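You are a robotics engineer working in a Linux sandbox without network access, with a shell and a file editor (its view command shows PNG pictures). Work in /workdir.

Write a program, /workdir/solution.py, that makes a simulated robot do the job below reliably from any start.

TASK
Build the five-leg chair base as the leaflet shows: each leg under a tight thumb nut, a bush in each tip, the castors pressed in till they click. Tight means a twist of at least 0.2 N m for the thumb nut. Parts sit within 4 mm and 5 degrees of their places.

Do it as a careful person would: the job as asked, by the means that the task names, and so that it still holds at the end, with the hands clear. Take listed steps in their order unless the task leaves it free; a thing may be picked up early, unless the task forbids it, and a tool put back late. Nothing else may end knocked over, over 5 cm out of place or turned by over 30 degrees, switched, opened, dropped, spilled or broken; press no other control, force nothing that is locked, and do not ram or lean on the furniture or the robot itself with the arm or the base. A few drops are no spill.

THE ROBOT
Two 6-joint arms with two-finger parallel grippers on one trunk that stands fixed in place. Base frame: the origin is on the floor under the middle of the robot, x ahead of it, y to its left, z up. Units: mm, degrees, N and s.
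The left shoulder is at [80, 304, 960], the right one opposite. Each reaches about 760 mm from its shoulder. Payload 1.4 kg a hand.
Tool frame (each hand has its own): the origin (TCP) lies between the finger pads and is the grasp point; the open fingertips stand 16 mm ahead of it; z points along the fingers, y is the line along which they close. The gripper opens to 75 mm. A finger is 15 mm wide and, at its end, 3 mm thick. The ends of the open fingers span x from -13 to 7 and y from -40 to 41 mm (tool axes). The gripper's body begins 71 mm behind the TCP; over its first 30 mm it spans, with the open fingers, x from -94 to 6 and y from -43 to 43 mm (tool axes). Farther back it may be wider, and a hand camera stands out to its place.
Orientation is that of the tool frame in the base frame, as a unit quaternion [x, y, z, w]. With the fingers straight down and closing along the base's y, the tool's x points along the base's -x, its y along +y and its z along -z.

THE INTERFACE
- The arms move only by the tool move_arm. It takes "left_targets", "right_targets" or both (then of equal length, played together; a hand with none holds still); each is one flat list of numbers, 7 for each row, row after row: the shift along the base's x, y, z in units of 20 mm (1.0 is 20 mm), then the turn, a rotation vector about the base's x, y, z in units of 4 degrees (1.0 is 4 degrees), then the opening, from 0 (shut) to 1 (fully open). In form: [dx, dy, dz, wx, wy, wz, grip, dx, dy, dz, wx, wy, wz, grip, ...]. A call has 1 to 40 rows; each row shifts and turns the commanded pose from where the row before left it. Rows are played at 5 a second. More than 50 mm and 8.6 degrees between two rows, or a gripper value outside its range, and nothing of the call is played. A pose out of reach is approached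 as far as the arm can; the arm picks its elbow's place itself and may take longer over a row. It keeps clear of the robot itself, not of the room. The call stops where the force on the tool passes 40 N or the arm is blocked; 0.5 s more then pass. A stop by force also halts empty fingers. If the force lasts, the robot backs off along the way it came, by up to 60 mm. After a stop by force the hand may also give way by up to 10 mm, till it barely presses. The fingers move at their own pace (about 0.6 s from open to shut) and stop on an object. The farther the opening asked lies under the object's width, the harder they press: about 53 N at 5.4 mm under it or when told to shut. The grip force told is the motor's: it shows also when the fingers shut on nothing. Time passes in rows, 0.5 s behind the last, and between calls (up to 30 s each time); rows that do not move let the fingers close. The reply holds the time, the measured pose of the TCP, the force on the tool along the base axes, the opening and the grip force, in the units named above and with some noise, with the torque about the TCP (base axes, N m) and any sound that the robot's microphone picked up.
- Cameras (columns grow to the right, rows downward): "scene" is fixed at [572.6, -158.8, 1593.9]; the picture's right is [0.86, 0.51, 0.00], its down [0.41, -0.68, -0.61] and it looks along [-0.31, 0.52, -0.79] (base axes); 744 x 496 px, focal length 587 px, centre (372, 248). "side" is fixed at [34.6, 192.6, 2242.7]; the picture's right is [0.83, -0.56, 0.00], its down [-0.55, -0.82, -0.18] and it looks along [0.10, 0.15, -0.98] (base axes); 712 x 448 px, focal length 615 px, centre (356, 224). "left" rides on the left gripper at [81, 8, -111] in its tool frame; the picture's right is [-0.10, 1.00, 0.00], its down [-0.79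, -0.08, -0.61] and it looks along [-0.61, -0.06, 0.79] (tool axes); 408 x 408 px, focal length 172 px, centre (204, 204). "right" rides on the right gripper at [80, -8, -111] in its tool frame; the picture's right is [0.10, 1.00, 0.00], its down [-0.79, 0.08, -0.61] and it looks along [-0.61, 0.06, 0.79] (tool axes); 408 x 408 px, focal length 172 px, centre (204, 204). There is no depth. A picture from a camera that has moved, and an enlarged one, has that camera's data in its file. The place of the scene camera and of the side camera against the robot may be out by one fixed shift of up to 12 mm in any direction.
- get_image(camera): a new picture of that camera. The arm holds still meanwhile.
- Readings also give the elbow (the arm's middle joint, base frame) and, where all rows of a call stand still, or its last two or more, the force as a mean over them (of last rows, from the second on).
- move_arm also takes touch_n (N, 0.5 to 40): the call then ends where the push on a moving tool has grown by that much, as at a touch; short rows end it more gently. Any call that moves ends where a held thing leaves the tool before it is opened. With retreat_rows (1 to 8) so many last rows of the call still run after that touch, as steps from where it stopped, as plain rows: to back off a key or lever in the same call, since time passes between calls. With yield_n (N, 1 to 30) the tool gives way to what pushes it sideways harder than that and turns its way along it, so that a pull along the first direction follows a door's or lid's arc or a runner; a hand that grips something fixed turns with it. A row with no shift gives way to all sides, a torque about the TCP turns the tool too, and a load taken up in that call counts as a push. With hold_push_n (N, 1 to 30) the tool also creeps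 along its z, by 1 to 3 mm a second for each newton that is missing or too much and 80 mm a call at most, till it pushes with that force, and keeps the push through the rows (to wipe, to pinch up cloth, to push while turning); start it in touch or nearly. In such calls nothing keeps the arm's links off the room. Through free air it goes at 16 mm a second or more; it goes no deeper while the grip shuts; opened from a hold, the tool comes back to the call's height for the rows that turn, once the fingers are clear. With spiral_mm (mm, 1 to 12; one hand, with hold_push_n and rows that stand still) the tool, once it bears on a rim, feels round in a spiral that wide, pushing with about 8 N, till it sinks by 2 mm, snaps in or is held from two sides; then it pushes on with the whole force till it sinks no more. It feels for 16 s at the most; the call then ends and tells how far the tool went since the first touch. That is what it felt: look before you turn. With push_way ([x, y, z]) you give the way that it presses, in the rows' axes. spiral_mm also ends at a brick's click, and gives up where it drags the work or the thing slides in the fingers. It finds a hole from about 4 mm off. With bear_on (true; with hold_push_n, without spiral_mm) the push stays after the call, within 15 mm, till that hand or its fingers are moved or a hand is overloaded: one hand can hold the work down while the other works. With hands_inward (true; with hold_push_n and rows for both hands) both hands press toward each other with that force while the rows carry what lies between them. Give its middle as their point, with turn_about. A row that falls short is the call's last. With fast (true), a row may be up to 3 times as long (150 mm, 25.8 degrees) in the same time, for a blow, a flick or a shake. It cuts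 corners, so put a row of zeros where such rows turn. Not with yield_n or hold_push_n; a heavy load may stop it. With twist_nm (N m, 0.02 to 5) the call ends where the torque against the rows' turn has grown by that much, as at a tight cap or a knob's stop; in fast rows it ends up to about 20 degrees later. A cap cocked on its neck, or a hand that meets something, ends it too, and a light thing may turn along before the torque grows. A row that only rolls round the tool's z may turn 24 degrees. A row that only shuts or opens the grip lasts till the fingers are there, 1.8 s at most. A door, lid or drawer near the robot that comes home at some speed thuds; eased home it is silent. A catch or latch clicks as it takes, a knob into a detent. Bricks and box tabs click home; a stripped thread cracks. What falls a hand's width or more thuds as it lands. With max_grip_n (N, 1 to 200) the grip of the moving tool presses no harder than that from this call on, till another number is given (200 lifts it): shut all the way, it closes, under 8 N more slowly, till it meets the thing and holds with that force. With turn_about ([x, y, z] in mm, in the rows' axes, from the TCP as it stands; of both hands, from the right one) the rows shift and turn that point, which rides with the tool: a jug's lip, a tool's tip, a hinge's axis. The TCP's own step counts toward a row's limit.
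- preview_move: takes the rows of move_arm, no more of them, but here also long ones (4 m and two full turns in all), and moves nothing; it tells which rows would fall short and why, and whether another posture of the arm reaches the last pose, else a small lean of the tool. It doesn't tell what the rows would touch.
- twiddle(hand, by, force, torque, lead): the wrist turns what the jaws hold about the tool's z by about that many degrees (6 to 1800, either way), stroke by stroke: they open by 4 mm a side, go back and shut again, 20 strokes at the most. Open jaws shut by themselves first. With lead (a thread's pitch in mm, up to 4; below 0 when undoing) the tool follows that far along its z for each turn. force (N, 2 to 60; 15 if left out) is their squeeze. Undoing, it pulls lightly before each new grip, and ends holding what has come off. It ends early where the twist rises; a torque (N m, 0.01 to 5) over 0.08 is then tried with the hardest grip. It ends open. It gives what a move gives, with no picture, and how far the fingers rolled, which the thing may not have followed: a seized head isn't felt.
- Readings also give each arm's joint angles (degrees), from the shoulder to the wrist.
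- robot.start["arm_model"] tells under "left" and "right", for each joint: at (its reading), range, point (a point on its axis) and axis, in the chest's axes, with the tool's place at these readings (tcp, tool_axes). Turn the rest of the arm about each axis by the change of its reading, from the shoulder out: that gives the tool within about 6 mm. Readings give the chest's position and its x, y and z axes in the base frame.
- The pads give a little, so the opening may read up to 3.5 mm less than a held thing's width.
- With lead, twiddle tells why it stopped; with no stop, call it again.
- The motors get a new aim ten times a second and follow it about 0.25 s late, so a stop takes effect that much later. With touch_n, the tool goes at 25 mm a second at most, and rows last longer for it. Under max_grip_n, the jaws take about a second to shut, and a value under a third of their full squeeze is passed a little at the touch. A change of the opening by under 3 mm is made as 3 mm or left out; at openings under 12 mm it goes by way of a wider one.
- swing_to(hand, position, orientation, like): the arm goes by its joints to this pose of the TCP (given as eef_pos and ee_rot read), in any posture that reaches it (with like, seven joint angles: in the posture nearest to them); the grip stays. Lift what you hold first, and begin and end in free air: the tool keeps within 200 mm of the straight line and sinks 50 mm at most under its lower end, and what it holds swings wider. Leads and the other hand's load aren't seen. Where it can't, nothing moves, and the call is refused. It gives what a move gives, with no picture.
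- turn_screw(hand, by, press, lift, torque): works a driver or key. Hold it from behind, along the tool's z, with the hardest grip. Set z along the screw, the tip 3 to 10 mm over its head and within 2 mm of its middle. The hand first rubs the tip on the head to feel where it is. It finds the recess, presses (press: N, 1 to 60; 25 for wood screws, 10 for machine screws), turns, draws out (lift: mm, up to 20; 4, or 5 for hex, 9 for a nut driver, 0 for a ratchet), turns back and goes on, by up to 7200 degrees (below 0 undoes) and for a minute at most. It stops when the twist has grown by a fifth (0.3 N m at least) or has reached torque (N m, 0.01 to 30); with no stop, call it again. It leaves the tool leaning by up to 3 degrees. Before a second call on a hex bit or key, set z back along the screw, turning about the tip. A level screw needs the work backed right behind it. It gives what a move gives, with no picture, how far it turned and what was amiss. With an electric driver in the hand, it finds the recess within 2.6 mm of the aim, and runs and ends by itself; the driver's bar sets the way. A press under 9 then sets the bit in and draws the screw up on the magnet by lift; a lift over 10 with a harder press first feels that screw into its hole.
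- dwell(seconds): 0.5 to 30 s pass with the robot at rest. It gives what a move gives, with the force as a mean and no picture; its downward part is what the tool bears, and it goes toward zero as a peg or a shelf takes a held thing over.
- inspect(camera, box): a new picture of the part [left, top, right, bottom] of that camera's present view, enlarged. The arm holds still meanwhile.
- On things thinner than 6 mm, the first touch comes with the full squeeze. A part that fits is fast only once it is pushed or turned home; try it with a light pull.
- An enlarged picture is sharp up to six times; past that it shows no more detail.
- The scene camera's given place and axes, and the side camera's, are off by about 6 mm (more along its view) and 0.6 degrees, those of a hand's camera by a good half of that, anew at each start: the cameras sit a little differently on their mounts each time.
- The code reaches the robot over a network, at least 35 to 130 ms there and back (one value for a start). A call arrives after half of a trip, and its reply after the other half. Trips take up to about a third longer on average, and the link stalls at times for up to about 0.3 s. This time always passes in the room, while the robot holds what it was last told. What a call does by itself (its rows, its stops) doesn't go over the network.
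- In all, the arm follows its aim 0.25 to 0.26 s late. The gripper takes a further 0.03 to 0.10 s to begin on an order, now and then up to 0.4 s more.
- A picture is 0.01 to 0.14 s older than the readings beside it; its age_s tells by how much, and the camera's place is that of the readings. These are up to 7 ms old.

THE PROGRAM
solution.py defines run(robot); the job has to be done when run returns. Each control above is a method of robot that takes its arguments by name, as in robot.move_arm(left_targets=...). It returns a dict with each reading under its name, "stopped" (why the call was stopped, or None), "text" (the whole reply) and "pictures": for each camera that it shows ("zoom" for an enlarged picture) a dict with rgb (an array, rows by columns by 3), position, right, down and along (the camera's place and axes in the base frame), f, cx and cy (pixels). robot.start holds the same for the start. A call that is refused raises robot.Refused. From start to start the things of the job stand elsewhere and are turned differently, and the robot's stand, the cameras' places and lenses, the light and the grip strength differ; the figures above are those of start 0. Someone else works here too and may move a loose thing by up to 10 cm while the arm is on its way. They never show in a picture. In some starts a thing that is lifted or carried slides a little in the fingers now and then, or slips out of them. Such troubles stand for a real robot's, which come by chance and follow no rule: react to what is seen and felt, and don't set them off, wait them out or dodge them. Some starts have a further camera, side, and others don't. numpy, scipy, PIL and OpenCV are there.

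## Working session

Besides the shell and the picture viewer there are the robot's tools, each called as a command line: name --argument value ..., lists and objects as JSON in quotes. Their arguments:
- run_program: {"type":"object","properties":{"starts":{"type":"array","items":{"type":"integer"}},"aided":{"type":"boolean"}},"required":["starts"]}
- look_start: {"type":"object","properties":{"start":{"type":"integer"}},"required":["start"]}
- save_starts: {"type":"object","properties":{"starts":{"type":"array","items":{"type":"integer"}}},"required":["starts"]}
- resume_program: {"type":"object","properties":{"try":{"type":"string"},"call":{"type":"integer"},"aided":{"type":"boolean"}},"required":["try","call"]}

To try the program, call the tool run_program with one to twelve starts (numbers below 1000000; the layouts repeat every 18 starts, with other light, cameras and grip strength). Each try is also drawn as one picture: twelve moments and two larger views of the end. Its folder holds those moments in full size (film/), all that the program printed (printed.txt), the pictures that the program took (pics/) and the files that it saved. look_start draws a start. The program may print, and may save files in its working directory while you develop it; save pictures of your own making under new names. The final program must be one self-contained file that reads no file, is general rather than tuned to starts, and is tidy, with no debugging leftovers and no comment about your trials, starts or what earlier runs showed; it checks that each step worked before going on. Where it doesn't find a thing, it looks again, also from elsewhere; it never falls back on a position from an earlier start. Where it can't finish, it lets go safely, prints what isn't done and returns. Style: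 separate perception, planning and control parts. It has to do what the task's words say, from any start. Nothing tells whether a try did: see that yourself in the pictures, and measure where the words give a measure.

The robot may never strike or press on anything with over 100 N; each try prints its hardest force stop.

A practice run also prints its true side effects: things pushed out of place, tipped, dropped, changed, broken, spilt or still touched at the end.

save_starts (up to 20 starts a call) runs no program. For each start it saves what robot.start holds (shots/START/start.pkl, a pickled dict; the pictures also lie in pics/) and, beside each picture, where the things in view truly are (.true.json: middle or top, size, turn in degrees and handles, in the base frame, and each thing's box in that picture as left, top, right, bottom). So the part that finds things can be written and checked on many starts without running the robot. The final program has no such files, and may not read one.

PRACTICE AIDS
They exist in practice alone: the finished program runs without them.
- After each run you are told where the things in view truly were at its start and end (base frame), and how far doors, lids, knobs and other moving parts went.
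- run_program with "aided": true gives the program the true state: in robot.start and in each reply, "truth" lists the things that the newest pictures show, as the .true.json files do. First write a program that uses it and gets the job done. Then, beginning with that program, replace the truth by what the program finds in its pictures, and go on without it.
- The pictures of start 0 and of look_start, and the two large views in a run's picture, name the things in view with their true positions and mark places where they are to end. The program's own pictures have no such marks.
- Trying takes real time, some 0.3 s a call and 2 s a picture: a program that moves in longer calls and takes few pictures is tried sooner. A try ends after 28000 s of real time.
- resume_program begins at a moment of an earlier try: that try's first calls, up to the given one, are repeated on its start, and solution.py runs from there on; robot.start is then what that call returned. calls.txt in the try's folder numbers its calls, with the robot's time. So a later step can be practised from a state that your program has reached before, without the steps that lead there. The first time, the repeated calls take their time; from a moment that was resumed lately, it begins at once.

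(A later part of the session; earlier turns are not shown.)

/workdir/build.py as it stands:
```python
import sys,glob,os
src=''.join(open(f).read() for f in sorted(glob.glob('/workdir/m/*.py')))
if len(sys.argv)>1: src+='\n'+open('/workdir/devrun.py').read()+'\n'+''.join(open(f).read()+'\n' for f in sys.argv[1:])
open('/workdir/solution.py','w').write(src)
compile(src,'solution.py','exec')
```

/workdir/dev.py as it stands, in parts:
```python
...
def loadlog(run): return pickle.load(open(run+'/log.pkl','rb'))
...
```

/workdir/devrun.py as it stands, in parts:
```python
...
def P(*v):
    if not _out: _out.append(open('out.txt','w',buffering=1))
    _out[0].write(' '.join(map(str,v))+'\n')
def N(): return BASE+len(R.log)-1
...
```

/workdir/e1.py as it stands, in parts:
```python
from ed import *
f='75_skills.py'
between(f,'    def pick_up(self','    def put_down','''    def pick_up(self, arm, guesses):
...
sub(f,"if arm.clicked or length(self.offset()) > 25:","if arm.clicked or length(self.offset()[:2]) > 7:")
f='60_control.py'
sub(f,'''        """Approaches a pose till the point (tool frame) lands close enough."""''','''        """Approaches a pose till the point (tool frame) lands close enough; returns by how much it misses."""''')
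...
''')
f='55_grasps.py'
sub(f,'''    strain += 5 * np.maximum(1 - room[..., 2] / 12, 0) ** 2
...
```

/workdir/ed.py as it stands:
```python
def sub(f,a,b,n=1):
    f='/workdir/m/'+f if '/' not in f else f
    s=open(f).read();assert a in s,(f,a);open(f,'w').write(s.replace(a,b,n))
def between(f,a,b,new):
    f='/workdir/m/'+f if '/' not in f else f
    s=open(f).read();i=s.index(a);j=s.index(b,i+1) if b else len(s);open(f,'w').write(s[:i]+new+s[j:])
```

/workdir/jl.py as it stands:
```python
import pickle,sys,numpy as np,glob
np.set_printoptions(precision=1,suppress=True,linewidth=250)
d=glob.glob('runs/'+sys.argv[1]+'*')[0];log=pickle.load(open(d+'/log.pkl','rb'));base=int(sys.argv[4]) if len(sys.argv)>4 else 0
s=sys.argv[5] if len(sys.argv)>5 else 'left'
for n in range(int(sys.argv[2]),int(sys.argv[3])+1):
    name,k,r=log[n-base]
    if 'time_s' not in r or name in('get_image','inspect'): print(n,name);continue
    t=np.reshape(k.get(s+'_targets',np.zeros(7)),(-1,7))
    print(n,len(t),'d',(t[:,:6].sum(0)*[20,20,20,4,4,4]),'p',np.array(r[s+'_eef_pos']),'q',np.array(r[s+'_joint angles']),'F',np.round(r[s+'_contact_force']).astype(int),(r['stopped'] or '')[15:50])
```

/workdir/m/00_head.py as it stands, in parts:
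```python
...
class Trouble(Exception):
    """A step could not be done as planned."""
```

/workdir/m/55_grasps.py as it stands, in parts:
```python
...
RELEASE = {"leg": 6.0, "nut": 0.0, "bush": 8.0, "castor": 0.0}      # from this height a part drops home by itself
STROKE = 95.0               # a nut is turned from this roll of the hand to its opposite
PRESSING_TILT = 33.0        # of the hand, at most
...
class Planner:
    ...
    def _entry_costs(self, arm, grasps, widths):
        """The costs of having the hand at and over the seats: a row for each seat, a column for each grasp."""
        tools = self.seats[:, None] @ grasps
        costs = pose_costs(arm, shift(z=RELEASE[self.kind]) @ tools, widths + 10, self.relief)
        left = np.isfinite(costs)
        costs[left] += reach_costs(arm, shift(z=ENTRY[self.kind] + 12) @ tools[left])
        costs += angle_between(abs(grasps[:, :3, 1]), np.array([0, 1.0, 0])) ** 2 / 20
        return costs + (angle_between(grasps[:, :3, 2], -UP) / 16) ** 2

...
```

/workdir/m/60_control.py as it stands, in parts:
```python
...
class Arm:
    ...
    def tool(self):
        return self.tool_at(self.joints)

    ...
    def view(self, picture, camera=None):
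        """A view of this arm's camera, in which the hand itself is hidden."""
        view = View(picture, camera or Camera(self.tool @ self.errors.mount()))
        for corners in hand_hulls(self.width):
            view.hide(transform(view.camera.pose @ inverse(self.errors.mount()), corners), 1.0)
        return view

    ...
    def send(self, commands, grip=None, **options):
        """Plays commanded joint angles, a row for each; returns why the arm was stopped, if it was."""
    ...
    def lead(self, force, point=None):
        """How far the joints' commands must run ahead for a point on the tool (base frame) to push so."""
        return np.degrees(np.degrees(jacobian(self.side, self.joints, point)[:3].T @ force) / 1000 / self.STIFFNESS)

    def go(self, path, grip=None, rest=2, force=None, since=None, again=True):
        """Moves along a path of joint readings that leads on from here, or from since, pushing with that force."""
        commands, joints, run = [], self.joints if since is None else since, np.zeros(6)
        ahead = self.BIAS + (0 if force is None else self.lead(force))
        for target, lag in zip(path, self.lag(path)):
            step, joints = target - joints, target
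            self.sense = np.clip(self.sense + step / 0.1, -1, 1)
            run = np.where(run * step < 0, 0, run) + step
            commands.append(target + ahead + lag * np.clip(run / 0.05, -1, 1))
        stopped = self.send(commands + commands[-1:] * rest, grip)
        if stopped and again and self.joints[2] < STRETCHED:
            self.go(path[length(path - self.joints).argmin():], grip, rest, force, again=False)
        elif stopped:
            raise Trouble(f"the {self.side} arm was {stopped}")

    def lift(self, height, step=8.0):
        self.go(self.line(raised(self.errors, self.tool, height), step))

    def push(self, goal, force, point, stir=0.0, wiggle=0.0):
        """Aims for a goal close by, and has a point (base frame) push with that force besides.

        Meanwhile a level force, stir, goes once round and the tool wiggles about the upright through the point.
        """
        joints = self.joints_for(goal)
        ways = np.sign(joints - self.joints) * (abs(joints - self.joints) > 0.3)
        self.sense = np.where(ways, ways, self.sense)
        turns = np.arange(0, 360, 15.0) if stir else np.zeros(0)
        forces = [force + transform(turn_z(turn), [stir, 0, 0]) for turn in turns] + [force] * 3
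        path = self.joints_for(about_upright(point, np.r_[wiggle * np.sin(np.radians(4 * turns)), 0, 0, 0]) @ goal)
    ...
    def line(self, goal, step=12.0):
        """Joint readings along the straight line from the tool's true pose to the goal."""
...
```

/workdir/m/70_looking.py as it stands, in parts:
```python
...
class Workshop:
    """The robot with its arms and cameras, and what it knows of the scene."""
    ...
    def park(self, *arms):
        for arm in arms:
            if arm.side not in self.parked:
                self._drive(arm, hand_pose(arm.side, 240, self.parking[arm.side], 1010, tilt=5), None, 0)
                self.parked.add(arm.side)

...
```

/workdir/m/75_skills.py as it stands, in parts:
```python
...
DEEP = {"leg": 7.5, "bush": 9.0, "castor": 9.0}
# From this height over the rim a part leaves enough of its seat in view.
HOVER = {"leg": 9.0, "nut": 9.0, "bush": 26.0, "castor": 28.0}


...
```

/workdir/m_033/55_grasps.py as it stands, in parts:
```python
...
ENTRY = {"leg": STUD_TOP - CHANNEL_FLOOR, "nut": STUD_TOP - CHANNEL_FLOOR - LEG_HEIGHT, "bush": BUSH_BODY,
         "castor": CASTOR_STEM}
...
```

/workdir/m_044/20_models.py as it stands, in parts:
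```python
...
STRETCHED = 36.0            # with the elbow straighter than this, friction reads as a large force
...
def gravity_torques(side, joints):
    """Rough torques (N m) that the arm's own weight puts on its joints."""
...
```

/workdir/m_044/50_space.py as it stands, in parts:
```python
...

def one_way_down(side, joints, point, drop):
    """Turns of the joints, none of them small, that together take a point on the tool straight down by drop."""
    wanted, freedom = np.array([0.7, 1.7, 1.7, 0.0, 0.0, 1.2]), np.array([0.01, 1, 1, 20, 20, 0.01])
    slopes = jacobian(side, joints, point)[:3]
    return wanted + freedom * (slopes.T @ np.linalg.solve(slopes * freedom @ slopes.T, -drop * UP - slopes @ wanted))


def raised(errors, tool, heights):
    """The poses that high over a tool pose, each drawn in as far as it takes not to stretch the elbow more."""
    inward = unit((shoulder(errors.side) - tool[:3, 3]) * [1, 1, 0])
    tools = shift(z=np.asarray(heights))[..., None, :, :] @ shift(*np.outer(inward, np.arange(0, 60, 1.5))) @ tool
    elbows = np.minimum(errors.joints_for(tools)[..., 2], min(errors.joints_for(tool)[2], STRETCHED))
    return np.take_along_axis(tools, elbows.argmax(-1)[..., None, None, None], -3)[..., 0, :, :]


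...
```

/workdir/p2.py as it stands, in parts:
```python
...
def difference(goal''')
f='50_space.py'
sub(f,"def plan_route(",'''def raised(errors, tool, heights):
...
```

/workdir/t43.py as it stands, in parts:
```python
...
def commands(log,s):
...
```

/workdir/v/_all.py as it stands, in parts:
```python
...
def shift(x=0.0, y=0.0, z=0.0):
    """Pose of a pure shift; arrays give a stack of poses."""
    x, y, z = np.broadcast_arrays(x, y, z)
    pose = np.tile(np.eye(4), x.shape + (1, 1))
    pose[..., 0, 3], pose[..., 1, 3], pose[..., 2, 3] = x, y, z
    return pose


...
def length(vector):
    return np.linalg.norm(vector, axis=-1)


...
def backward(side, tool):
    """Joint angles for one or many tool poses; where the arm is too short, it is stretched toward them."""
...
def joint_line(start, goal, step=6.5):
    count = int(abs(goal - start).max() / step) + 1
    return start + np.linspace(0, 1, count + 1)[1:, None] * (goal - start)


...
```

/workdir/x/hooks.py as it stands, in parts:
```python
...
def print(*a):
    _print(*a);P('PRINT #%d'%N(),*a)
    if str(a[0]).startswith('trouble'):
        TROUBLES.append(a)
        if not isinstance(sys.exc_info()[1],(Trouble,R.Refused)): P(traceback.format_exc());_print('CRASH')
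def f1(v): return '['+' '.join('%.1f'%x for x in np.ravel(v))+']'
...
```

```bash
cd /workdir; cat > t44.py <<'EOF'
from dev import *
L=loadlog('runs/044_start68')
for n in (1582,1583,1587,1591,1593,1599):
    name,k,r=L[n]
    if 'left_targets' not in k: print(n,name);continue
    t=np.reshape(k['left_targets'],(-1,7));c=np.cumsum(t[:,:6]*[20,20,20,4,4,4],0)
    print(n,name,np.array(r['left_eef_pos']),np.array(r['left_joint angles']),'t',r['time_s']-L[n-1][2].get('time_s',0))
    print('  z',c[:,2].round(0));print('  x',c[:,0].round(0));print('  wy',c[:,4].round(1))
print(L[1591][2]['text'][:900])
print(L[1599][2]['text'][:700])
EOF
python t44.py
```

```text
1582 move_arm [619.6  80.4 903.7] [22.1 61.3  0.  33.5 50.6 90.8 -5.6] t 3356.0
  z [17. 36. 55. 42. 29. 29. 30. 33. 36. 43. 50. 60. 69. 69. 69. 69. 69. 69. 69. 69. 69. 69. 69. 69. 69. 69. 69. 69. 69. 69. 69. 69. 69. 69. 69. 62.]
  x [ -0.  -1.  -2.  12.  27.  42.  57.  72.  86. 100. 114. 127. 140. 166. 191. 212. 233. 251. 269. 283. 298. 309. 320. 328. 336. 340. 344. 344. 345. 341. 338. 331. 324. 313. 303. 307.]
  wy [ -0.2  -0.1  -0.1  -2.5  -4.9  -7.9 -11.  -13.8 -16.7 -19.4 -22.1 -24.7 -27.3 -27.3 -27.3 -27.3 -27.3 -27.3 -27.3 -27.3 -27.3 -27.3 -27.3 -27.3 -27.3 -27.3 -27.3 -27.3 -27.3 -27.3 -27.3 -27.3 -27.3 -27.3 -27.3 -27.3]
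1583 move_arm [617.7  81.  876. ] [21.9 60.2  0.  41.6 44.3 90.2 -5.3] t 2.900000000000091
  z [ 21.  21. -15. -18. -20. -23. -26. -28. -31. -33. -33. -33.]
  x [-4. -4. -9. -8. -8. -8. -8. -8. -8. -8. -8. -8.]
  wy [-1.2 -1.2  1.8  1.8  1.9  1.9  1.9  2.   2.   2.   2.   2. ]
1587 move_arm [621.5  77.  877.8] [22.2 63.6  0.  34.4 48.3 90.6 -4.7] t 3363.0
  z [10. 20. 30. 30. 20. 17. 15. 12. 10.  7.  4.  2.  2.  2.]
  x [0. 2. 1. 1. 4. 4. 4. 4. 4. 4. 4. 4. 4. 4.]
  wy [ 1.   0.6  0.2  0.2 -0.1 -0.1 -0.  -0.   0.   0.   0.1  0.1  0.1  0.1]
1591 move_arm [614.4  79.7 846.6] [22.1 69.6  0.  28.2 53.1 90.3 -4.8] t 3367.0
  z [10. 20. 30. 30. 20. 17. 15. 12. 10.  7.  4.  2.  2.  2.]
  x [-0.  1.  1.  1.  4.  4.  4.  4.  4.  4.  5.  5.  5.  5.]
  wy [1.2 0.8 0.3 0.3 0.  0.1 0.1 0.1 0.2 0.2 0.3 0.3 0.3 0.3]
1593 move_arm [622.6  76.6 882.5] [22.2 66.8  0.  27.  53.2 90.7 -4.7] t 1.3999999999996362
  z [32. 63. 63. 63.]
  x [ 7. 13. 13. 13.]
  wy [-3.4 -6.8 -6.8 -6.8]
1599 move_arm [605.7  85.1 868.5] [22.  67.1  0.  27.8 57.1 90.5 -4.8] t 1.199999999999818
  z [-7. 34. 41. 47. 47. 47.]
  x [-4. -3. -5. -8. -8. -8.]
  wy [ 1.9 -1.3 -1.2 -1.2 -1.2 -1.2]
time_s: 3367.0
left_eef_pos: [614.4, 79.7, 846.6]
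left_ee_rot: [0.225, 0.942, -0.036, 0.248]
left_contact_force: [-3.0, 0.6, -3.9]
left_mean force: [-34.7, 15.24, -6.79]
left_moment: [0.09, 0.1, 0.01]
left_grip_width: 48.3
left_finger_force: 60.0
left_joint angles: [22.1, 69.6, 0.0, 28.2, 53.1, 90.3, -4.8]
left_elbow: [308.0, 198.9, 1052.0]
right_eef_pos: [192.9, -512.5, 1014.3]
right_ee_rot: [0.467, 0.882, -0.035, 0.058]
right_contact_force: [0.1, 0.2, -0.3]
right_mean force: [0.94, -1.39, 0.1]
right_moment: [0.01, -0.02, 0.01]
right_grip_width: 66.6
right_finger_force: 0.0
right_joint angles: [-57.6, -1.6, 0.0, 97.5, 76.4, 90.2, -1.7]
right_elbow: [67.0, -311.1, 1223.8]
left joints allow a turn about the tool's z of: [110.0, -120.0]
chest position: [0.1, 0.1, 960.0]
chest axes: [[1.0, 0.0, 0.0], [0.0, 1.0, 0.0], [0.0, 0.0, 1.0]]
stops so far: 8, the hardest at 54 N
stopped in row 14 (l
time_s: 3373.2
left_eef_pos: [605.7, 85.1, 868.5]
left_ee_rot: [0.224, 0.944, -0.032, 0.24]
left_contact_force: [6.5, -3.5, -0.6]
left_moment: [0.05, 0.1, -0.01]
left_grip_width: 48.3
left_finger_force: 59.6
left_joint angles: [22.0, 67.1, 0.0, 27.8, 57.1, 90.5, -4.8]
left_elbow: [304.3, 201.1, 1063.0]
right_eef_pos: [193.0, -512.5, 1014.3]
right_ee_rot: [0.467, 0.882, -0.035, 0.058]
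right_contact_force: [-0.2, 0.7, 0.4]
right_moment: [0.0, 0.01, -0.01]
right_grip_width: 66.6
right_finger_force: 0.1
right_joint angles: [-57.5, -1.6, 0.0, 97.5, 76.4, 90.1, -1.7]
right_elbow: [67.0, -311.1, 1223.8]
left joints allow a turn about the tool's z of: [110.0, -120.0]
chest position: [0.1, 0.1, 960.0
```

```bash
cd /workdir; cat > e2.py <<'EOF'
from ed import *
f='60_control.py'
between(f,"        if stopped and again and self.joints[2] < STRETCHED:","    def lift(",'''        if stopped and again and self.joints[2] < STRETCHED:
            self._go_by_turns(path[length(path - self.joints).argmin():], grip, force)
        elif stopped:
            raise Trouble(f"the {self.side} arm was {stopped}")

    def _go_by_turns(self, path, grip, force):
        """While the arm is stretched, moves shoulder and elbow by turns, so that only one's friction reads as force."""
        while len(path) and self.joints[2] < STRETCHED:
            target, path = path[:2][-1].copy(), path[2:]
            joint = 1 if target[1] < self.joints[1] else 2      # the one that raises the hand goes first
            step = (target - self.joints)[joint] * (np.eye(6)[joint] - np.eye(6)[3])
            self.go((self.joints + step)[None], grip, 1, force, again=False)
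            target[joint] = self.joints[joint]
            self.go(target[None], grip, 1, force, again=False)
        if len(path):
            self.go(path, grip, 2, force, again=False)

''')
f='75_skills.py'
sub(f,'''# From this height over the rim a part leaves enough of its seat in view.
HOVER = {"leg": 9.0, "nut": 9.0, "bush": 26.0, "castor": 28.0}
''','')
f='55_grasps.py'
sub(f,'''STROKE = 95.0 ''','''HOVER = {"leg": 9.0, "nut": 9.0, "bush": 26.0, "castor": 28.0}      # this far over the rim it leaves its seat in view
STROKE = 95.0 ''')
sub(f,"shift(z=ENTRY[self.kind] + 12) @ tools[left]","shift(z=ENTRY[self.kind] + HOVER[self.kind] + 3) @ tools[left]")
EOF
python e2.py; cat > x/st.py <<'EOF'
def main(R):
    W=Workshop(R);a=W.arms['left'];W.park(*W.arms.values())
    def show(t): P(t,'#%d'%N(),f1(a.joints),f1(a.tool[:3,3]),'F',f1(a.force))
    for q in ([22,60,27,58,90,-5],[0,68,25,35,90,0],[-10,60,30,60,110,30]):
        q=np.array(q,float)
        try:
            a.go(joint_line(a.joints,q+[0,-18,25,-7,0,0]));show('near')
            a.go(joint_line(a.joints,q+[0,-3,-1,4,0,0],2));show('out')
            a.go(joint_line(a.joints,q,1));show('at')
            a.lift(36,5);show('lift')
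            a.lift(20);show('lift')
            a.go(joint_line(a.joints,q+[0,-18,25,-7,0,0]));show('in')
        except Trouble as t: print('trouble',t);show('tr')
EOF
python build.py x/hooks.py x/st.py
```

```text
(no output)
```

run_program --starts '[68]' --aided true

```text
start 68: the program ran to its end; ended at 48 s after 22 calls; force stops 2, the hardest at 40 N; side effects: none; picture: runs/045_start68/film.png
truly, at the start (base frame, mm): base hub middle [490.0, 200.0, 779.0], turned -90.0 degrees; base leg middle [345.0, 544.0, 760.0], turned -90.0 degrees; castor bush middle [310.0, -109.0, 760.0], turned -117.0 degrees; base leg middle [409.0, 544.0, 760.0], turned -90.0 degrees; castor bush middle [377.0, -109.0, 760.0], turned 138.0 degrees; base leg middle [473.0, 544.0, 760.0], turned -90.0 degrees; castor bush middle [459.0, -123.0, 760.0], turned -113.0 degrees; base leg middle [553.0, 562.0, 760.0], turned -93.0 degrees; castor bush middle [750.0, -60.0, 751.0], turned -167.0 degrees; base leg middle [601.0, 544.0, 760.0], turned -90.0 degrees; castor bush middle [720.0, 4.0, 750.0], turned 119.0 degrees; thumb nut middle [319.0, -63.0, 757.0], turned -179.0 degrees; braked castor middle [340.0, -180.0, 788.0], turned 0.0 degrees; thumb nut middle [376.0, -60.0, 757.0], turned -33.0 degrees; braked castor middle [416.0, -180.0, 788.0], turned 0.0 degrees; thumb nut middle [444.0, -40.0, 757.0], turned -16.0 degrees
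truly, at the end (base frame, mm): base hub middle [490.0, 200.0, 779.0], turned -90.0 degrees; base leg middle [345.0, 544.0, 760.0], turned -90.0 degrees; castor bush middle [310.0, -109.0, 760.0], turned -117.0 degrees; base leg middle [409.0, 544.0, 760.0], turned -90.0 degrees; castor bush middle [377.0, -109.0, 760.0], turned 138.0 degrees; base leg middle [473.0, 544.0, 760.0], turned -90.0 degrees; castor bush middle [459.0, -123.0, 760.0], turned -113.0 degrees; base leg middle [553.0, 562.0, 760.0], turned -93.0 degrees; castor bush middle [750.0, -60.0, 751.0], turned -167.0 degrees; base leg middle [601.0, 544.0, 760.0], turned -90.0 degrees; castor bush middle [720.0, 4.0, 750.0], turned 119.0 degrees; thumb nut middle [319.0, -63.0, 757.0], turned -179.0 degrees; braked castor middle [340.0, -180.0, 788.0], turned 0.0 degrees; thumb nut middle [376.0, -60.0, 757.0], turned -33.0 degrees; braked castor middle [416.0, -180.0, 788.0], turned 0.0 degrees; thumb nut middle [444.0, -40.0, 757.0], turned -16.0 degrees
trouble the left arm was stopped in row 3 (left hand): the force on the tool passed its limit at 40 N (the readings are from after the stop); the commanded pose is now the measured one
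```

```bash
cd /workdir; cut -c1-150 runs/045_start68/out.txt; python jl.py 045 9 18 | cut -c1-200
```

```text
near #5 [22.4 42.4 51.3 51.4 90.6 -5.0] [566.3 98.1 969.7] F [-12.5 5.3 -4.9]
out #6 [22.1 57.3 25.9 62.3 89.9 -5.0] [594.6 86.1 960.3] F [-9.7 2.5 -3.0]
at #7 [21.9 60.7 28.7 57.2 90.1 -5.0] [605.9 83.3 919.1] F [4.6 -1.6 1.7]
lift #8 [22.2 55.6 28.1 61.8 90.1 -5.0] [591.3 86.9 964.0] F [7.4 -2.0 -0.2]
lift #9 [22.2 52.4 28.8 64.2 90.1 -5.0] [580.0 91.1 985.9] F [11.0 -4.9 3.1]
in #10 [22.0 41.9 51.4 51.2 90.0 -5.0] [567.0 98.3 973.1] F [12.2 -6.4 4.9]
near #11 [-0.3 49.5 51.1 27.6 89.8 0.1] [691.0 301.9 952.2] F [-15.3 -0.6 -2.8]
  !! move_arm #12 stopped in row 16 (left hand): the force on the tool passed its limit at 40 N (the readings are from after the stop); the commanded 
  !! move_arm #15 stopped in row 3 (left hand): the force on the tool passed its limit at 40 N (the readings are from after the stop); the commanded p
PRINT #16 trouble the left arm was stopped in row 3 (left hand): the force on the tool passed its limit at 40 N (the readings are from after the stop)
tr #16 [-0.1 64.9 29.1 40.2 90.0 0.0] [705.2 302.4 903.0] F [6.9 0.2 1.3]
near #17 [-10.1 41.8 55.0 52.6 110.2 29.7] [577.7 427.9 955.2] F [12.0 2.1 2.4]
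out #18 [-9.8 56.9 30.0 63.8 109.8 30.1] [609.0 430.2 943.2] F [-12.7 -1.0 -4.6]
at #19 [-10.0 61.3 28.4 59.8 110.3 29.7] [626.0 435.9 915.7] F [-13.2 -2.6 -3.0]
lift #20 [-9.7 54.9 30.8 63.8 110.6 30.0] [606.7 432.6 957.0] F [1.1 0.7 -3.0]
lift #21 [-9.6 51.3 30.2 66.8 110.8 30.2] [595.8 430.7 990.7] F [-4.7 -0.2 -3.1]
in #22 [-10.0 42.2 53.6 53.6 110.1 30.1] [578.5 427.2 958.4] F [12.7 0.9 3.8]
END t48 cpu1
9 5 d [-15.3   4.1  17.6   0.3   0.8  -0.2] p [582.   91.  994.5] q [22.2 52.4  0.  28.8 64.2 90.1 -5. ] F [11 -5  3] 
10 6 d [ -5.6   6.1 -13.3  -1.5  -2.1   0. ] p [569.8  98.3 981.5] q [22.  41.8  0.  51.4 51.2 90.  -5. ] F [12 -6  5] 
11 10 d [133.1 203.6 -30.8  -6.1 -14.9  26.3] p [694.2 303.  962.6] q [-0.3 49.5  0.  51.1 27.6 89.8  0.1] F [-15  -1  -3] 
12 16 d [ 20.7  -4.  -18.6   1.3   2.4  -0.8] p [707.5 301.3 892.6] q [-0.1 67.5  0.  28.1 40.8 90.2  0. ] F [ 3  0 -3] 16 (left hand): the force on the to
13 1 d [0. 0. 0. 0. 0. 0.] p [709.  301.9 896. ] q [-0.1 67.   0.  28.6 40.1 90.1  0. ] F [-4  0 -1] 
14 2 d [-6.6  0.6 36.5 -0.1 -1.3  0. ] p [701.8 302.6 909.2] q [-0.2 65.8  0.  27.4 43.4 90.1  0. ] F [10  0 -1] 
15 3 d [29.5 -7.2 24.9 -0.5 -8.4 -1. ] p [708.4 300.6 907.1] q [-0.1 65.3  0.  30.  39.7 89.9  0. ] F [10  1 -1] 3 (left hand): the force on the too
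16 1 d [0. 0. 0. 0. 0. 0.] p [709.  301.1 915.1] q [-0.1 64.9  0.  29.1 40.2 90.   0. ] F [7 0 1] 
17 12 d [-137.9  130.9   60.6   -2.8    9.8   46.5] p [579.8 429.8 963.2] q [-10.1  41.9   0.   55.   52.6 110.2  29.7] F [12  2  2] 
18 15 d [ 41.7  -2.8 -24.9  -1.5   1.2  -1.3] p [611.5 430.9 950.9] q [ -9.8  56.9   0.   30.   63.8 109.8  30.1] F [-13  -1  -5] 
```

```bash
cd /workdir; cat > e3.py <<'EOF'
from ed import *
f='60_control.py'
between(f,"        commands, joints, run = [], self.joints if","    def lift(",'''        commands, joints, run = [], self.joints if since is None else since, np.zeros(6)
        ahead = self.BIAS + (0 if force is None else self.lead(force))
        steps = by_turns(joints, path, over=force is None)
        for target, lag in zip(steps, self.lag(steps)):
            step, joints = target - joints, target
            self.sense = np.clip(self.sense + step / 0.1, -1, 1)
            run = np.where(run * step < 1e-9, 0, run) + step
            commands.append(target + ahead + lag * np.clip(run / 0.05, -1, 1))
        stopped = self.send(commands + commands[-1:] * rest, grip)
        if stopped and again and self.joints[2] < STRETCHED:
            self.go(path[length(path - self.joints).argmin():], grip, rest, force, again=False)
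        elif stopped:
            raise Trouble(f"the {self.side} arm was {stopped}")

''')
f='50_space.py'
sub(f,'def one_way_down(','''def by_turns(start, path, over):
    """The path, with shoulder and elbow moving by turns where a stretched arm goes in or out, over or under its line.

    Together, their friction would read as a force large enough to stop the arm.
    """
    points = []
    for before, after in zip([start, *path], path):
        way = after - before
        if min(before[2], after[2]) > STRETCHED - 5 or way[1] * way[2] > -1e-3:
            points.append(after)
            continue
        count, joint = int(abs(way[2]) / 1.5) + 1, 1 if (way[1] < 0) == over else 2
        first = way[joint] / count * (np.eye(6)[joint] - np.eye(6)[3])
        halves = [first / 2] * 2 + [(way / count - first) / 2] * 2
        points.extend(before + np.cumsum(halves * count, 0))
    return np.array(points)


def one_way_down(''')
EOF
python e3.py; cat x/far.py; python build.py x/hooks.py x/st.py
```

```text
def main(R):
    global JOB,BASE
    try:
        if RESUME:
            BASE=RESUME[1];JOB=J=undump(f'/workdir/runs/{RESUME[0]}/ck_{RESUME[1]}.pkl');J.scene.settle();J.scene.__dict__.setdefault('askew',set())
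        else:
            JOB=J=Job(R);J.shop.get_ready();J.scene,J.handler=J.shop.scene,Handler(J.shop);J.shop.survey(J.shop.tiles())
        S=J.scene
        def dist(p): return min(length((middle(p)-shoulder(s))[:2]) for s in MIRROR)
        for n in range(14):
            far=sorted([p for p in S.loose if p.kind in ROUND and dist(p)>668],key=dist)
            if not far or len(TROUBLES)>4: break
            checkpoint(J);part=far[0];m=next_move(S,Planner(S,J.arms,part.kind,[],True),part,J.failures)
            P('FAR %.0f'%dist(part),desc(part),'MOVE',type(m).__name__,*([desc(m.part),'c%.0f'%m.cost,gd(m.arm,m.tools[0]),'op%.0f'%m.opening] if m else []))
            if not m: S.loose.remove(part);continue
            if not J.attempt(J.carry_out,m): J.failures.append(m.tools[0])
    except (Trouble,R.Refused) as t: print('gave up',t)
    JOB.shop.park(*JOB.arms)
```

run_program --starts '[68]' --aided true

```text
start 68: the program ran to its end; ended at 74 s after 21 calls; force stops 2, the hardest at 40 N; side effects: none; picture: runs/046_start68/film.png
truly, at the start (base frame, mm): base hub middle [490.0, 200.0, 779.0], turned -90.0 degrees; base leg middle [345.0, 544.0, 760.0], turned -90.0 degrees; castor bush middle [310.0, -109.0, 760.0], turned -117.0 degrees; base leg middle [409.0, 544.0, 760.0], turned -90.0 degrees; castor bush middle [377.0, -109.0, 760.0], turned 138.0 degrees; base leg middle [473.0, 544.0, 760.0], turned -90.0 degrees; castor bush middle [459.0, -123.0, 760.0], turned -113.0 degrees; base leg middle [553.0, 562.0, 760.0], turned -93.0 degrees; castor bush middle [750.0, -60.0, 751.0], turned -167.0 degrees; base leg middle [601.0, 544.0, 760.0], turned -90.0 degrees; castor bush middle [720.0, 4.0, 750.0], turned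 119.0 degrees; thumb nut middle [319.0, -63.0, 757.0], turned -179.0 degrees; braked castor middle [340.0, -180.0, 788.0], turned 0.0 degrees; thumb nut middle [376.0, -60.0, 757.0], turned -33.0 degrees; braked castor middle [416.0, -180.0, 788.0], turned 0.0 degrees; thumb nut middle [444.0, -40.0, 757.0], turned -16.0 degrees
truly, at the end (base frame, mm): base hub middle [490.0, 200.0, 779.0], turned -90.0 degrees; base leg middle [345.0, 544.0, 760.0], turned -90.0 degrees; castor bush middle [310.0, -109.0, 760.0], turned -117.0 degrees; base leg middle [409.0, 544.0, 760.0], turned -90.0 degrees; castor bush middle [377.0, -109.0, 760.0], turned 138.0 degrees; base leg middle [473.0, 544.0, 760.0], turned -90.0 degrees; castor bush middle [459.0, -123.0, 760.0], turned -113.0 degrees; base leg middle [553.0, 562.0, 760.0], turned -93.0 degrees; castor bush middle [750.0, -60.0, 751.0], turned -167.0 degrees; base leg middle [601.0, 544.0, 760.0], turned -90.0 degrees; castor bush middle [720.0, 4.0, 750.0], turned 119.0 degrees; thumb nut middle [319.0, -63.0, 757.0], turned -179.0 degrees; braked castor middle [340.0, -180.0, 788.0], turned 0.0 degrees; thumb nut middle [376.0, -60.0, 757.0], turned -33.0 degrees; braked castor middle [416.0, -180.0, 788.0], turned 0.0 degrees; thumb nut middle [444.0, -40.0, 757.0], turned -16.0 degrees
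trouble the left arm was stopped in row 7 (left hand): the force on the tool passed its limit at 40 N (the readings are from after the stop); the commanded pose is now the measured one
```

```bash
cd /workdir; cut -c1-150 runs/046_start68/out.txt
```

```text
near #5 [22.4 42.4 51.3 51.4 90.6 -5.0] [566.3 98.1 969.7] F [-12.5 5.3 -4.9]
out #6 [22.1 56.9 27.0 60.9 90.0 -5.0] [596.8 84.6 960.0] F [-9.2 2.2 -2.4]
at #7 [21.9 59.6 28.1 56.8 90.0 -5.0] [609.0 82.0 933.8] F [1.9 -0.7 2.4]
lift #8 [22.0 54.1 28.2 61.9 90.1 -5.0] [590.9 88.8 977.4] F [10.8 -5.0 2.2]
lift #9 [22.1 51.7 30.0 63.5 90.1 -5.0] [580.3 92.8 987.5] F [9.6 -4.6 3.7]
in #10 [22.0 41.9 52.0 51.0 90.0 -5.0] [565.8 99.0 969.6] F [12.3 -4.6 3.7]
near #11 [-0.4 49.5 51.4 27.2 89.6 -0.1] [691.3 301.8 950.6] F [-12.9 0.0 -3.1]
  !! move_arm #12 stopped in row 30 (left hand): the force on the tool passed its limit at 40 N (the readings are from after the stop); the commanded 
  !! move_arm #14 stopped in row 7 (left hand): the force on the tool passed its limit at 40 N (the readings are from after the stop); the commanded p
PRINT #15 trouble the left arm was stopped in row 7 (left hand): the force on the tool passed its limit at 40 N (the readings are from after the stop)
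tr #15 [-0.2 64.6 29.8 40.0 90.0 0.1] [704.7 303.5 904.4] F [14.0 -0.3 0.7]
near #16 [-10.1 41.6 55.2 53.0 110.1 30.0] [575.5 427.8 955.0] F [10.4 1.4 1.8]
out #17 [-9.9 56.6 31.1 62.7 109.9 30.0] [609.7 432.8 941.2] F [-3.8 -0.3 0.2]
at #18 [-10.0 60.2 30.3 59.7 109.9 30.0] [621.7 434.8 915.1] F [-14.2 -2.5 -3.2]
lift #19 [-9.8 54.2 30.2 64.7 110.1 30.3] [605.2 431.5 966.4] F [-6.3 0.6 -4.4]
lift #20 [-9.7 50.2 31.6 67.7 110.1 30.5] [588.8 428.2 990.8] F [-6.0 0.9 -3.2]
in #21 [-10.1 41.9 54.4 53.2 110.0 30.1] [577.2 427.2 957.0] F [12.8 1.2 3.5]
END t74 cpu1
```

```bash
cd /workdir; cat > t44.py <<'EOF'
from dev import *
L=loadlog('runs/046_start68')
for n in (6,12,13,14,15):
    name,k,r=L[n]
    print(n,name,np.array(r['left_eef_pos']),np.array(r['left_joint angles']),r.get('left_mean force'),(r['stopped'] or '')[:30],'t%.1f'%r['time_s'])
    if 'left_targets' not in k: continue
    t=np.reshape(k['left_targets'],(-1,7));c=np.cumsum(t[:,:6]*[20,20,20,4,4,4],0)
    print('  z',c[:,2].round(0));print('  x',c[:,0].round(0))
print(L[12][2]['text'][-420:])
print(gravity_torques('left',np.array([0,65,25,39,90,0.])))
EOF
python t44.py; sed -n 255,345p m/20_models.py
```

```text
6 move_arm [599.7  84.5 968.3] [22.1 56.9  0.  27.  60.9 90.  -5. ] [-8.54, 2.73, -2.62]  t19.8
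  z [ -4.  -4.  -4.  -4.  -5.  -6.  -6.  -7.  -8.  -8.   9.  11.  -8. -11.   9.  11.  -9. -11.   8.  10.  -9. -12.   8.  10. -10. -12.   7.   9. -10. -13.   7.   9. -11. -13. -13. -13.]
  x [-4. -1.  2.  4.  7.  9. 11. 13. 15. 17. 16. 15. 22. 23. 17. 16. 23. 24. 17. 17. 24. 25. 18. 18. 24. 26. 19. 18. 25. 26. 20. 19. 26. 27. 27. 27.]
12 move_arm [711.6 303.  922.2] [-0.3 64.5  0.  28.8 39.8 90.   0.1] None stopped in row 30 (left hand): t46.2
  z [ -9. -10. -10. -11. -11. -12. -12. -13. -14. -15.   6.   8. -13. -16.   6.   8. -14. -16.   5.   7. -14. -16.   5.   7. -15. -17.   4.   7. -15. -17.   4.   6. -16. -18.   4.   6. -16. -18.   3.   5.]
  x [-6. -3. -0.  2.  5.  7.  9. 11. 13. 15. 15. 14. 20. 21. 16. 15. 21. 22. 16. 16. 22. 23. 17. 16. 22. 23. 18. 17. 23. 24. 18. 18. 24. 25. 19. 18. 25. 25. 20. 19.]
13 swing_to [716.3 303.  944.5] [-0.3 62.6  0.  29.4 38.3 90.   0.1] None  t47.0
14 move_arm [707.4 302.1 922. ] [-0.2 63.5  0.  30.5 39.9 90.   0.1] None stopped in row 7 (left hand):  t48.8
  z [29. 32. 15. 17. 38. 40. 19. 17. 38. 40. 18. 16. 38. 40. 18. 16. 37. 39. 18. 15. 15. 15.]
  x [ 2.  2. 10. 14.  9.  8. 14. 15.  9.  9. 15. 16. 10. 10. 16. 16. 11. 10. 16. 17. 17. 17.]
15 swing_to [708.3 302.4 914.9] [-0.2 64.6  0.  29.8 40.  90.   0.1] None  t49.6
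, 99.9, 77.4, 90.7, 0.2]
right_elbow: [63.0, -305.2, 1223.9]
left joints allow a turn about the tool's z of: [120.0, -120.0]
chest position: [0.1, 0.1, 960.0]
chest axes: [[1.0, 0.0, 0.0], [0.0, 1.0, 0.0], [0.0, 0.0, 1.0]]
stops so far: 1, the hardest at 40 N
stopped in row 30 (left hand): the force on the tool passed its limit at 40 N (the readings are from after the stop); the commanded pose is now the measured one
[ 0.   13.66  6.27  1.34  0.    0.  ]
    def solids(self):
        return [(self.pose @ pose, half, is_round) for pose, half, is_round in self.shape.solids]


# =============================================================================
# Model of the arms
# =============================================================================

MIRROR = {"left": -1, "right": 1}
JOINT_LOW = np.array([-145.0, -85.0, 23.0, -87.0, 4.0, -117.0])     # the elbow is kept a little bent
JOINT_HIGH = np.array([145.0, 116.0, 172.0, 87.0, 176.0, 117.0])
STRETCHED = 36.0            # with the elbow straighter than this, friction reads as a large force
UPPER_ARM, FOREARM, WRIST_LINK = 264.0, (-60.0, 245.0), 74.0
WRIST_TO_TCP = np.array([44.0, 0.0, 166.3])
FINGERTIP = 16.0
FULL_OPENING = 75.0
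FINGERS_DOWN = turn_y(180)


def shoulder(side):
    return np.array([60.0, -300.0 * MIRROR[side], 960.0])


def link_poses(side, joints):
    """Poses of the six links and of the tool for one or many sets of joint angles."""
    q, mirror = np.moveaxis(np.asarray(joints, float), -1, 0), MIRROR[side]
    steps = [shift(*shoulder(side)) @ turn_z(mirror * q[0]),
             shift(20) @ turn_y(q[1]),
             shift(z=UPPER_ARM) @ turn_y(q[2]),
             shift(FOREARM[0], 0, FOREARM[1]) @ turn_y(q[3]),
             shift(z=WRIST_LINK) @ turn_x(mirror * (q[4] - 90)),
             turn_z(mirror * q[5]),
             shift(*WRIST_TO_TCP)]
    return list(itertools.accumulate(steps, np.matmul))


def forward(side, joints):
    return link_poses(side, joints)[-1]


def backward(side, tool):
    """Joint angles for one or many tool poses; where the arm is too short, it is stretched toward them."""
    mirror = MIRROR[side]
    wrist = transform(tool, -WRIST_TO_TCP) - shoulder(side)
    swing = heading(wrist)
    local = turn_z(-swing) @ tool
    lean = -np.degrees(np.arcsin(np.clip(local[..., 1, 2], -1, 1)))
    pitch = np.degrees(np.arctan2(local[..., 0, 2], local[..., 2, 2])) % 360
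    roll = heading((inverse(turn_y(pitch) @ turn_x(lean)) @ local)[..., :3, 0])
    out = length(wrist[..., :2]) - 20 - WRIST_LINK * np.sin(np.radians(pitch))
    up = wrist[..., 2] - WRIST_LINK * np.cos(np.radians(pitch))
    forearm = np.hypot(*FOREARM)
    cos = (out ** 2 + up ** 2 - UPPER_ARM ** 2 - forearm ** 2) / (2 * UPPER_ARM * forearm)
    bend = np.arccos(np.clip(cos, -1, 1))
    lift = np.degrees(np.arctan2(out, up)
                      - np.arctan2(forearm * np.sin(bend), UPPER_ARM + forearm * np.cos(bend)))
    elbow = np.degrees(bend + np.arctan2(-FOREARM[0], FOREARM[1]))
    return np.stack([mirror * swing, lift, elbow, pitch - lift - elbow,
                     90 + mirror * lean, mirror * roll], -1)


def within_limits(joints):
    """Joint angles that can be held and leave the tool as nearly as may be where these put it."""
    too_straight = np.maximum(JOINT_LOW[2] - joints[..., 2:3], 0)
    return np.clip(joints + too_straight * [0, -0.49, 1, -0.51, 0, 0], JOINT_LOW, JOINT_HIGH)


def joint_axes(side, links):
    mirror = MIRROR[side]
    columns = [(2, mirror), (1, 1), (1, 1), (1, 1), (0, mirror), (2, mirror)]
    return np.array([sign * link[..., :3, column] for link, (column, sign) in zip(links, columns)])


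def jacobian(side, joints, point=None):
    """Shift of a point on the tool (mm) and turn of the tool (degrees) for a degree of each joint."""
    links = link_poses(side, joints)
    axes = joint_axes(side, links)
    point = links[6][:3, 3] if point is None else point
    levers = point - np.array([link[:3, 3] for link in links[:6]])
    return np.c_[np.radians(np.cross(axes, levers)), axes].T


def gravity_torques(side, joints):
    """Rough torques (N m) that the arm's own weight puts on its joints."""
    links = link_poses(side, joints)
    axes, torques = joint_axes(side, links), np.zeros(np.shape(joints))
    masses = [(1.2, [0, 0, 132]), (1.0, [-50, 0, 122]), (0.45, [-50, 0, 60]), (0.4, [0, 0, 0]),
              (0.7, [5, 0, 75])]
    for index, (mass, centre) in enumerate(masses, 1):
        place = transform(links[index], centre)
        for joint in range(1, index + 1):
```

```bash
cd /workdir; cat > e3.py <<'EOF'
from ed import *
f='60_control.py'
sub(f,'''            commands.append(target + ahead + lag * np.clip(run / 0.05, -1, 1))
''','''            ways = np.clip(run / 0.05, -1, 1)
            if target[2] < NEARLY_STRAIGHT:
                ways[1:3] = np.clip((run[1] + run[2] / 2) / 0.05, -1, 1)
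            commands.append(target + ahead + lag * ways)
''')
f='50_space.py'
between(f,'def by_turns','        count, joint','''def by_turns(start, path, over):
    """The path, with shoulder and elbow moving by turns where a stretched arm goes in or out, over or under its line.

    Their friction then reads as a force large enough to stop the arm, unless both are always urged the same way.
    """
    points = []
    for before, after in zip([start, *path], path):
        way = after - before
        if min(before[2], after[2]) > NEARLY_STRAIGHT or way[1] * way[2] >= 0 or abs(way[2]) < 0.4:
            points.append(after)
            continue
''')
sub(f,'np.arange(0, 60, 1.5)','np.arange(0, 60, 0.3)')
sub('20_models.py','STRETCHED = 36.0            # with the elbow straighter than this, friction reads as a large force','STRETCHED, NEARLY_STRAIGHT = 36.0, 32.0         # the straighter the elbow, the larger a force its friction reads as')
EOF
python e3.py; python build.py x/hooks.py x/st.py
```

```text
(no output)
```

run_program --starts '[68]' --aided true

```text
start 68: the program ran to its end; ended at 75 s after 23 calls; force stops 2, the hardest at 40 N; side effects: none; picture: runs/047_start68/film.png
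truly, at the start (base frame, mm): base hub middle [490.0, 200.0, 779.0], turned -90.0 degrees; base leg middle [345.0, 544.0, 760.0], turned -90.0 degrees; castor bush middle [310.0, -109.0, 760.0], turned -117.0 degrees; base leg middle [409.0, 544.0, 760.0], turned -90.0 degrees; castor bush middle [377.0, -109.0, 760.0], turned 138.0 degrees; base leg middle [473.0, 544.0, 760.0], turned -90.0 degrees; castor bush middle [459.0, -123.0, 760.0], turned -113.0 degrees; base leg middle [553.0, 562.0, 760.0], turned -93.0 degrees; castor bush middle [750.0, -60.0, 751.0], turned -167.0 degrees; base leg middle [601.0, 544.0, 760.0], turned -90.0 degrees; castor bush middle [720.0, 4.0, 750.0], turned 119.0 degrees; thumb nut middle [319.0, -63.0, 757.0], turned -179.0 degrees; braked castor middle [340.0, -180.0, 788.0], turned 0.0 degrees; thumb nut middle [376.0, -60.0, 757.0], turned -33.0 degrees; braked castor middle [416.0, -180.0, 788.0], turned 0.0 degrees; thumb nut middle [444.0, -40.0, 757.0], turned -16.0 degrees
truly, at the end (base frame, mm): base hub middle [490.0, 200.0, 779.0], turned -90.0 degrees; base leg middle [345.0, 544.0, 760.0], turned -90.0 degrees; castor bush middle [310.0, -109.0, 760.0], turned -117.0 degrees; base leg middle [409.0, 544.0, 760.0], turned -90.0 degrees; castor bush middle [377.0, -109.0, 760.0], turned 138.0 degrees; base leg middle [473.0, 544.0, 760.0], turned -90.0 degrees; castor bush middle [459.0, -123.0, 760.0], turned -113.0 degrees; base leg middle [553.0, 562.0, 760.0], turned -93.0 degrees; castor bush middle [750.0, -60.0, 751.0], turned -167.0 degrees; base leg middle [601.0, 544.0, 760.0], turned -90.0 degrees; castor bush middle [720.0, 4.0, 750.0], turned 119.0 degrees; thumb nut middle [319.0, -63.0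, 757.0], turned -179.0 degrees; braked castor middle [340.0, -180.0, 788.0], turned 0.0 degrees; thumb nut middle [376.0, -60.0, 757.0], turned -33.0 degrees; braked castor middle [416.0, -180.0, 788.0], turned 0.0 degrees; thumb nut middle [444.0, -40.0, 757.0], turned -16.0 degrees
trouble the left arm was stopped in row 10 (left hand): the force on the tool passed its limit at 40 N (the readings are from after the stop); the commanded pose is now the measured one
```

```bash
cd /workdir; cut -c1-150 runs/047_start68/out.txt
```

```text
near #5 [22.4 41.7 52.6 50.6 90.6 -4.9] [565.3 98.6 969.3] F [-12.5 5.3 -4.8]
out #7 [22.1 56.8 27.9 61.0 90.2 -5.0] [594.6 86.6 955.3] F [2.0 -1.9 2.3]
at #8 [22.0 61.4 27.9 57.5 89.9 -5.0] [605.8 81.8 916.3] F [-6.8 2.9 -2.6]
lift #9 [22.3 56.8 25.9 62.2 90.1 -4.9] [594.4 84.8 963.8] F [8.8 -3.7 1.6]
lift #10 [22.3 52.7 26.1 64.6 90.1 -4.9] [584.0 89.2 998.0] F [-5.0 1.9 -4.2]
in #11 [22.1 41.7 51.8 50.7 89.7 -5.0] [567.0 96.7 973.3] F [11.7 -7.1 3.9]
near #12 [-0.2 51.0 47.9 29.1 90.4 -0.1] [695.7 302.1 953.9] F [-15.6 0.5 -2.0]
  !! move_arm #14 stopped in row 7 (left hand): the force on the tool passed its limit at 40 N (the readings are from after the stop); the commanded p
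  !! move_arm #16 stopped in row 10 (left hand): the force on the tool passed its limit at 40 N (the readings are from after the stop); the commanded 
PRINT #17 trouble the left arm was stopped in row 10 (left hand): the force on the tool passed its limit at 40 N (the readings are from after the stop
tr #17 [-0.2 64.3 29.7 38.5 90.2 -0.1] [710.2 304.4 911.7] F [8.4 0.2 1.4]
near #18 [-9.9 41.6 55.9 52.6 110.3 30.1] [574.8 426.2 951.9] F [13.0 1.9 2.0]
out #19 [-9.8 57.6 29.1 63.9 109.8 30.0] [610.9 430.2 942.2] F [1.9 0.7 2.8]
at #20 [-10.0 60.2 31.0 59.9 110.1 30.0] [619.2 433.6 911.7] F [-4.1 -1.7 0.7]
lift #21 [-9.6 55.2 29.3 65.6 110.1 30.2] [604.1 430.0 960.3] F [8.3 2.0 1.5]
lift #22 [-9.5 53.5 27.0 69.5 110.1 30.5] [594.5 427.1 983.9] F [2.0 1.0 -2.9]
in #23 [-9.9 41.9 54.1 53.4 109.9 30.0] [577.8 425.5 958.3] F [13.0 1.9 4.4]
END t75 cpu1
```

```bash
cd /workdir; cat > x/st.py <<'EOF'
def main(R):
    W=Workshop(R);a=W.arms['left'];W.park(*W.arms.values())
    def show(t): P(t,'#%d'%N(),f1(a.joints[1:4]),'cmd-q',f1((backward('left',a.command)-a.joints)[1:4]),'F',f1(a.force),R.log[-1][2].get('left_mean force'))
    q=np.array([0,55,33,42,90,0.])
    a.go(joint_line(a.joints,q+[0,-13,18,-7,0,0]));a.go(joint_line(a.joints,q,2),rest=3);show('near')
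    for k in range(8):
        try:
            t=a.joints+[0,0,-1.5,1.5,0,0];a.go(np.linspace(a.joints,t,3)[1:],rest=3,again=False);show('el')
            t=a.joints+[0,1,0,-1,0,0];a.go(np.linspace(a.joints,t,3)[1:],rest=3,again=False);show('sh')
        except Trouble as t: show('tr');break
    for k in range(5):
        try:
            t=a.joints+[0,-1,0,1,0,0];a.go(np.linspace(a.joints,t,3)[1:],rest=3,again=False);show('sh')
            t=a.joints+[0,0,1.5,-1.5,0,0];a.go(np.linspace(a.joints,t,3)[1:],rest=3,again=False);show('el')
        except Trouble as t: show('tr')
EOF
python build.py x/hooks.py x/st.py
```

```text
(no output)
```

run_program --starts '[68]' --aided true

```text
start 68: the program ran to its end; ended at 48 s after 28 calls; force stops 1, the hardest at 40 N; side effects: none; picture: runs/048_start68/film.png
truly, at the start (base frame, mm): base hub middle [490.0, 200.0, 779.0], turned -90.0 degrees; base leg middle [345.0, 544.0, 760.0], turned -90.0 degrees; castor bush middle [310.0, -109.0, 760.0], turned -117.0 degrees; base leg middle [409.0, 544.0, 760.0], turned -90.0 degrees; castor bush middle [377.0, -109.0, 760.0], turned 138.0 degrees; base leg middle [473.0, 544.0, 760.0], turned -90.0 degrees; castor bush middle [459.0, -123.0, 760.0], turned -113.0 degrees; base leg middle [553.0, 562.0, 760.0], turned -93.0 degrees; castor bush middle [750.0, -60.0, 751.0], turned -167.0 degrees; base leg middle [601.0, 544.0, 760.0], turned -90.0 degrees; castor bush middle [720.0, 4.0, 750.0], turned 119.0 degrees; thumb nut middle [319.0, -63.0, 757.0], turned -179.0 degrees; braked castor middle [340.0, -180.0, 788.0], turned 0.0 degrees; thumb nut middle [376.0, -60.0, 757.0], turned -33.0 degrees; braked castor middle [416.0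, -180.0, 788.0], turned 0.0 degrees; thumb nut middle [444.0, -40.0, 757.0], turned -16.0 degrees
truly, at the end (base frame, mm): base hub middle [490.0, 200.0, 779.0], turned -90.0 degrees; base leg middle [345.0, 544.0, 760.0], turned -90.0 degrees; castor bush middle [310.0, -109.0, 760.0], turned -117.0 degrees; base leg middle [409.0, 544.0, 760.0], turned -90.0 degrees; castor bush middle [377.0, -109.0, 760.0], turned 138.0 degrees; base leg middle [473.0, 544.0, 760.0], turned -90.0 degrees; castor bush middle [459.0, -123.0, 760.0], turned -113.0 degrees; base leg middle [553.0, 562.0, 760.0], turned -93.0 degrees; castor bush middle [750.0, -60.0, 751.0], turned -167.0 degrees; base leg middle [601.0, 544.0, 760.0], turned -90.0 degrees; castor bush middle [720.0, 4.0, 750.0], turned 119.0 degrees; thumb nut middle [319.0, -63.0, 757.0], turned -179.0 degrees; braked castor middle [340.0, -180.0, 788.0], turned 0.0 degrees; thumb nut middle [376.0, -60.0, 757.0], turned -33.0 degrees; braked castor middle [416.0, -180.0, 788.0], turned 0.0 degrees; thumb nut middle [444.0, -40.0, 757.0], turned -16.0 degrees
```

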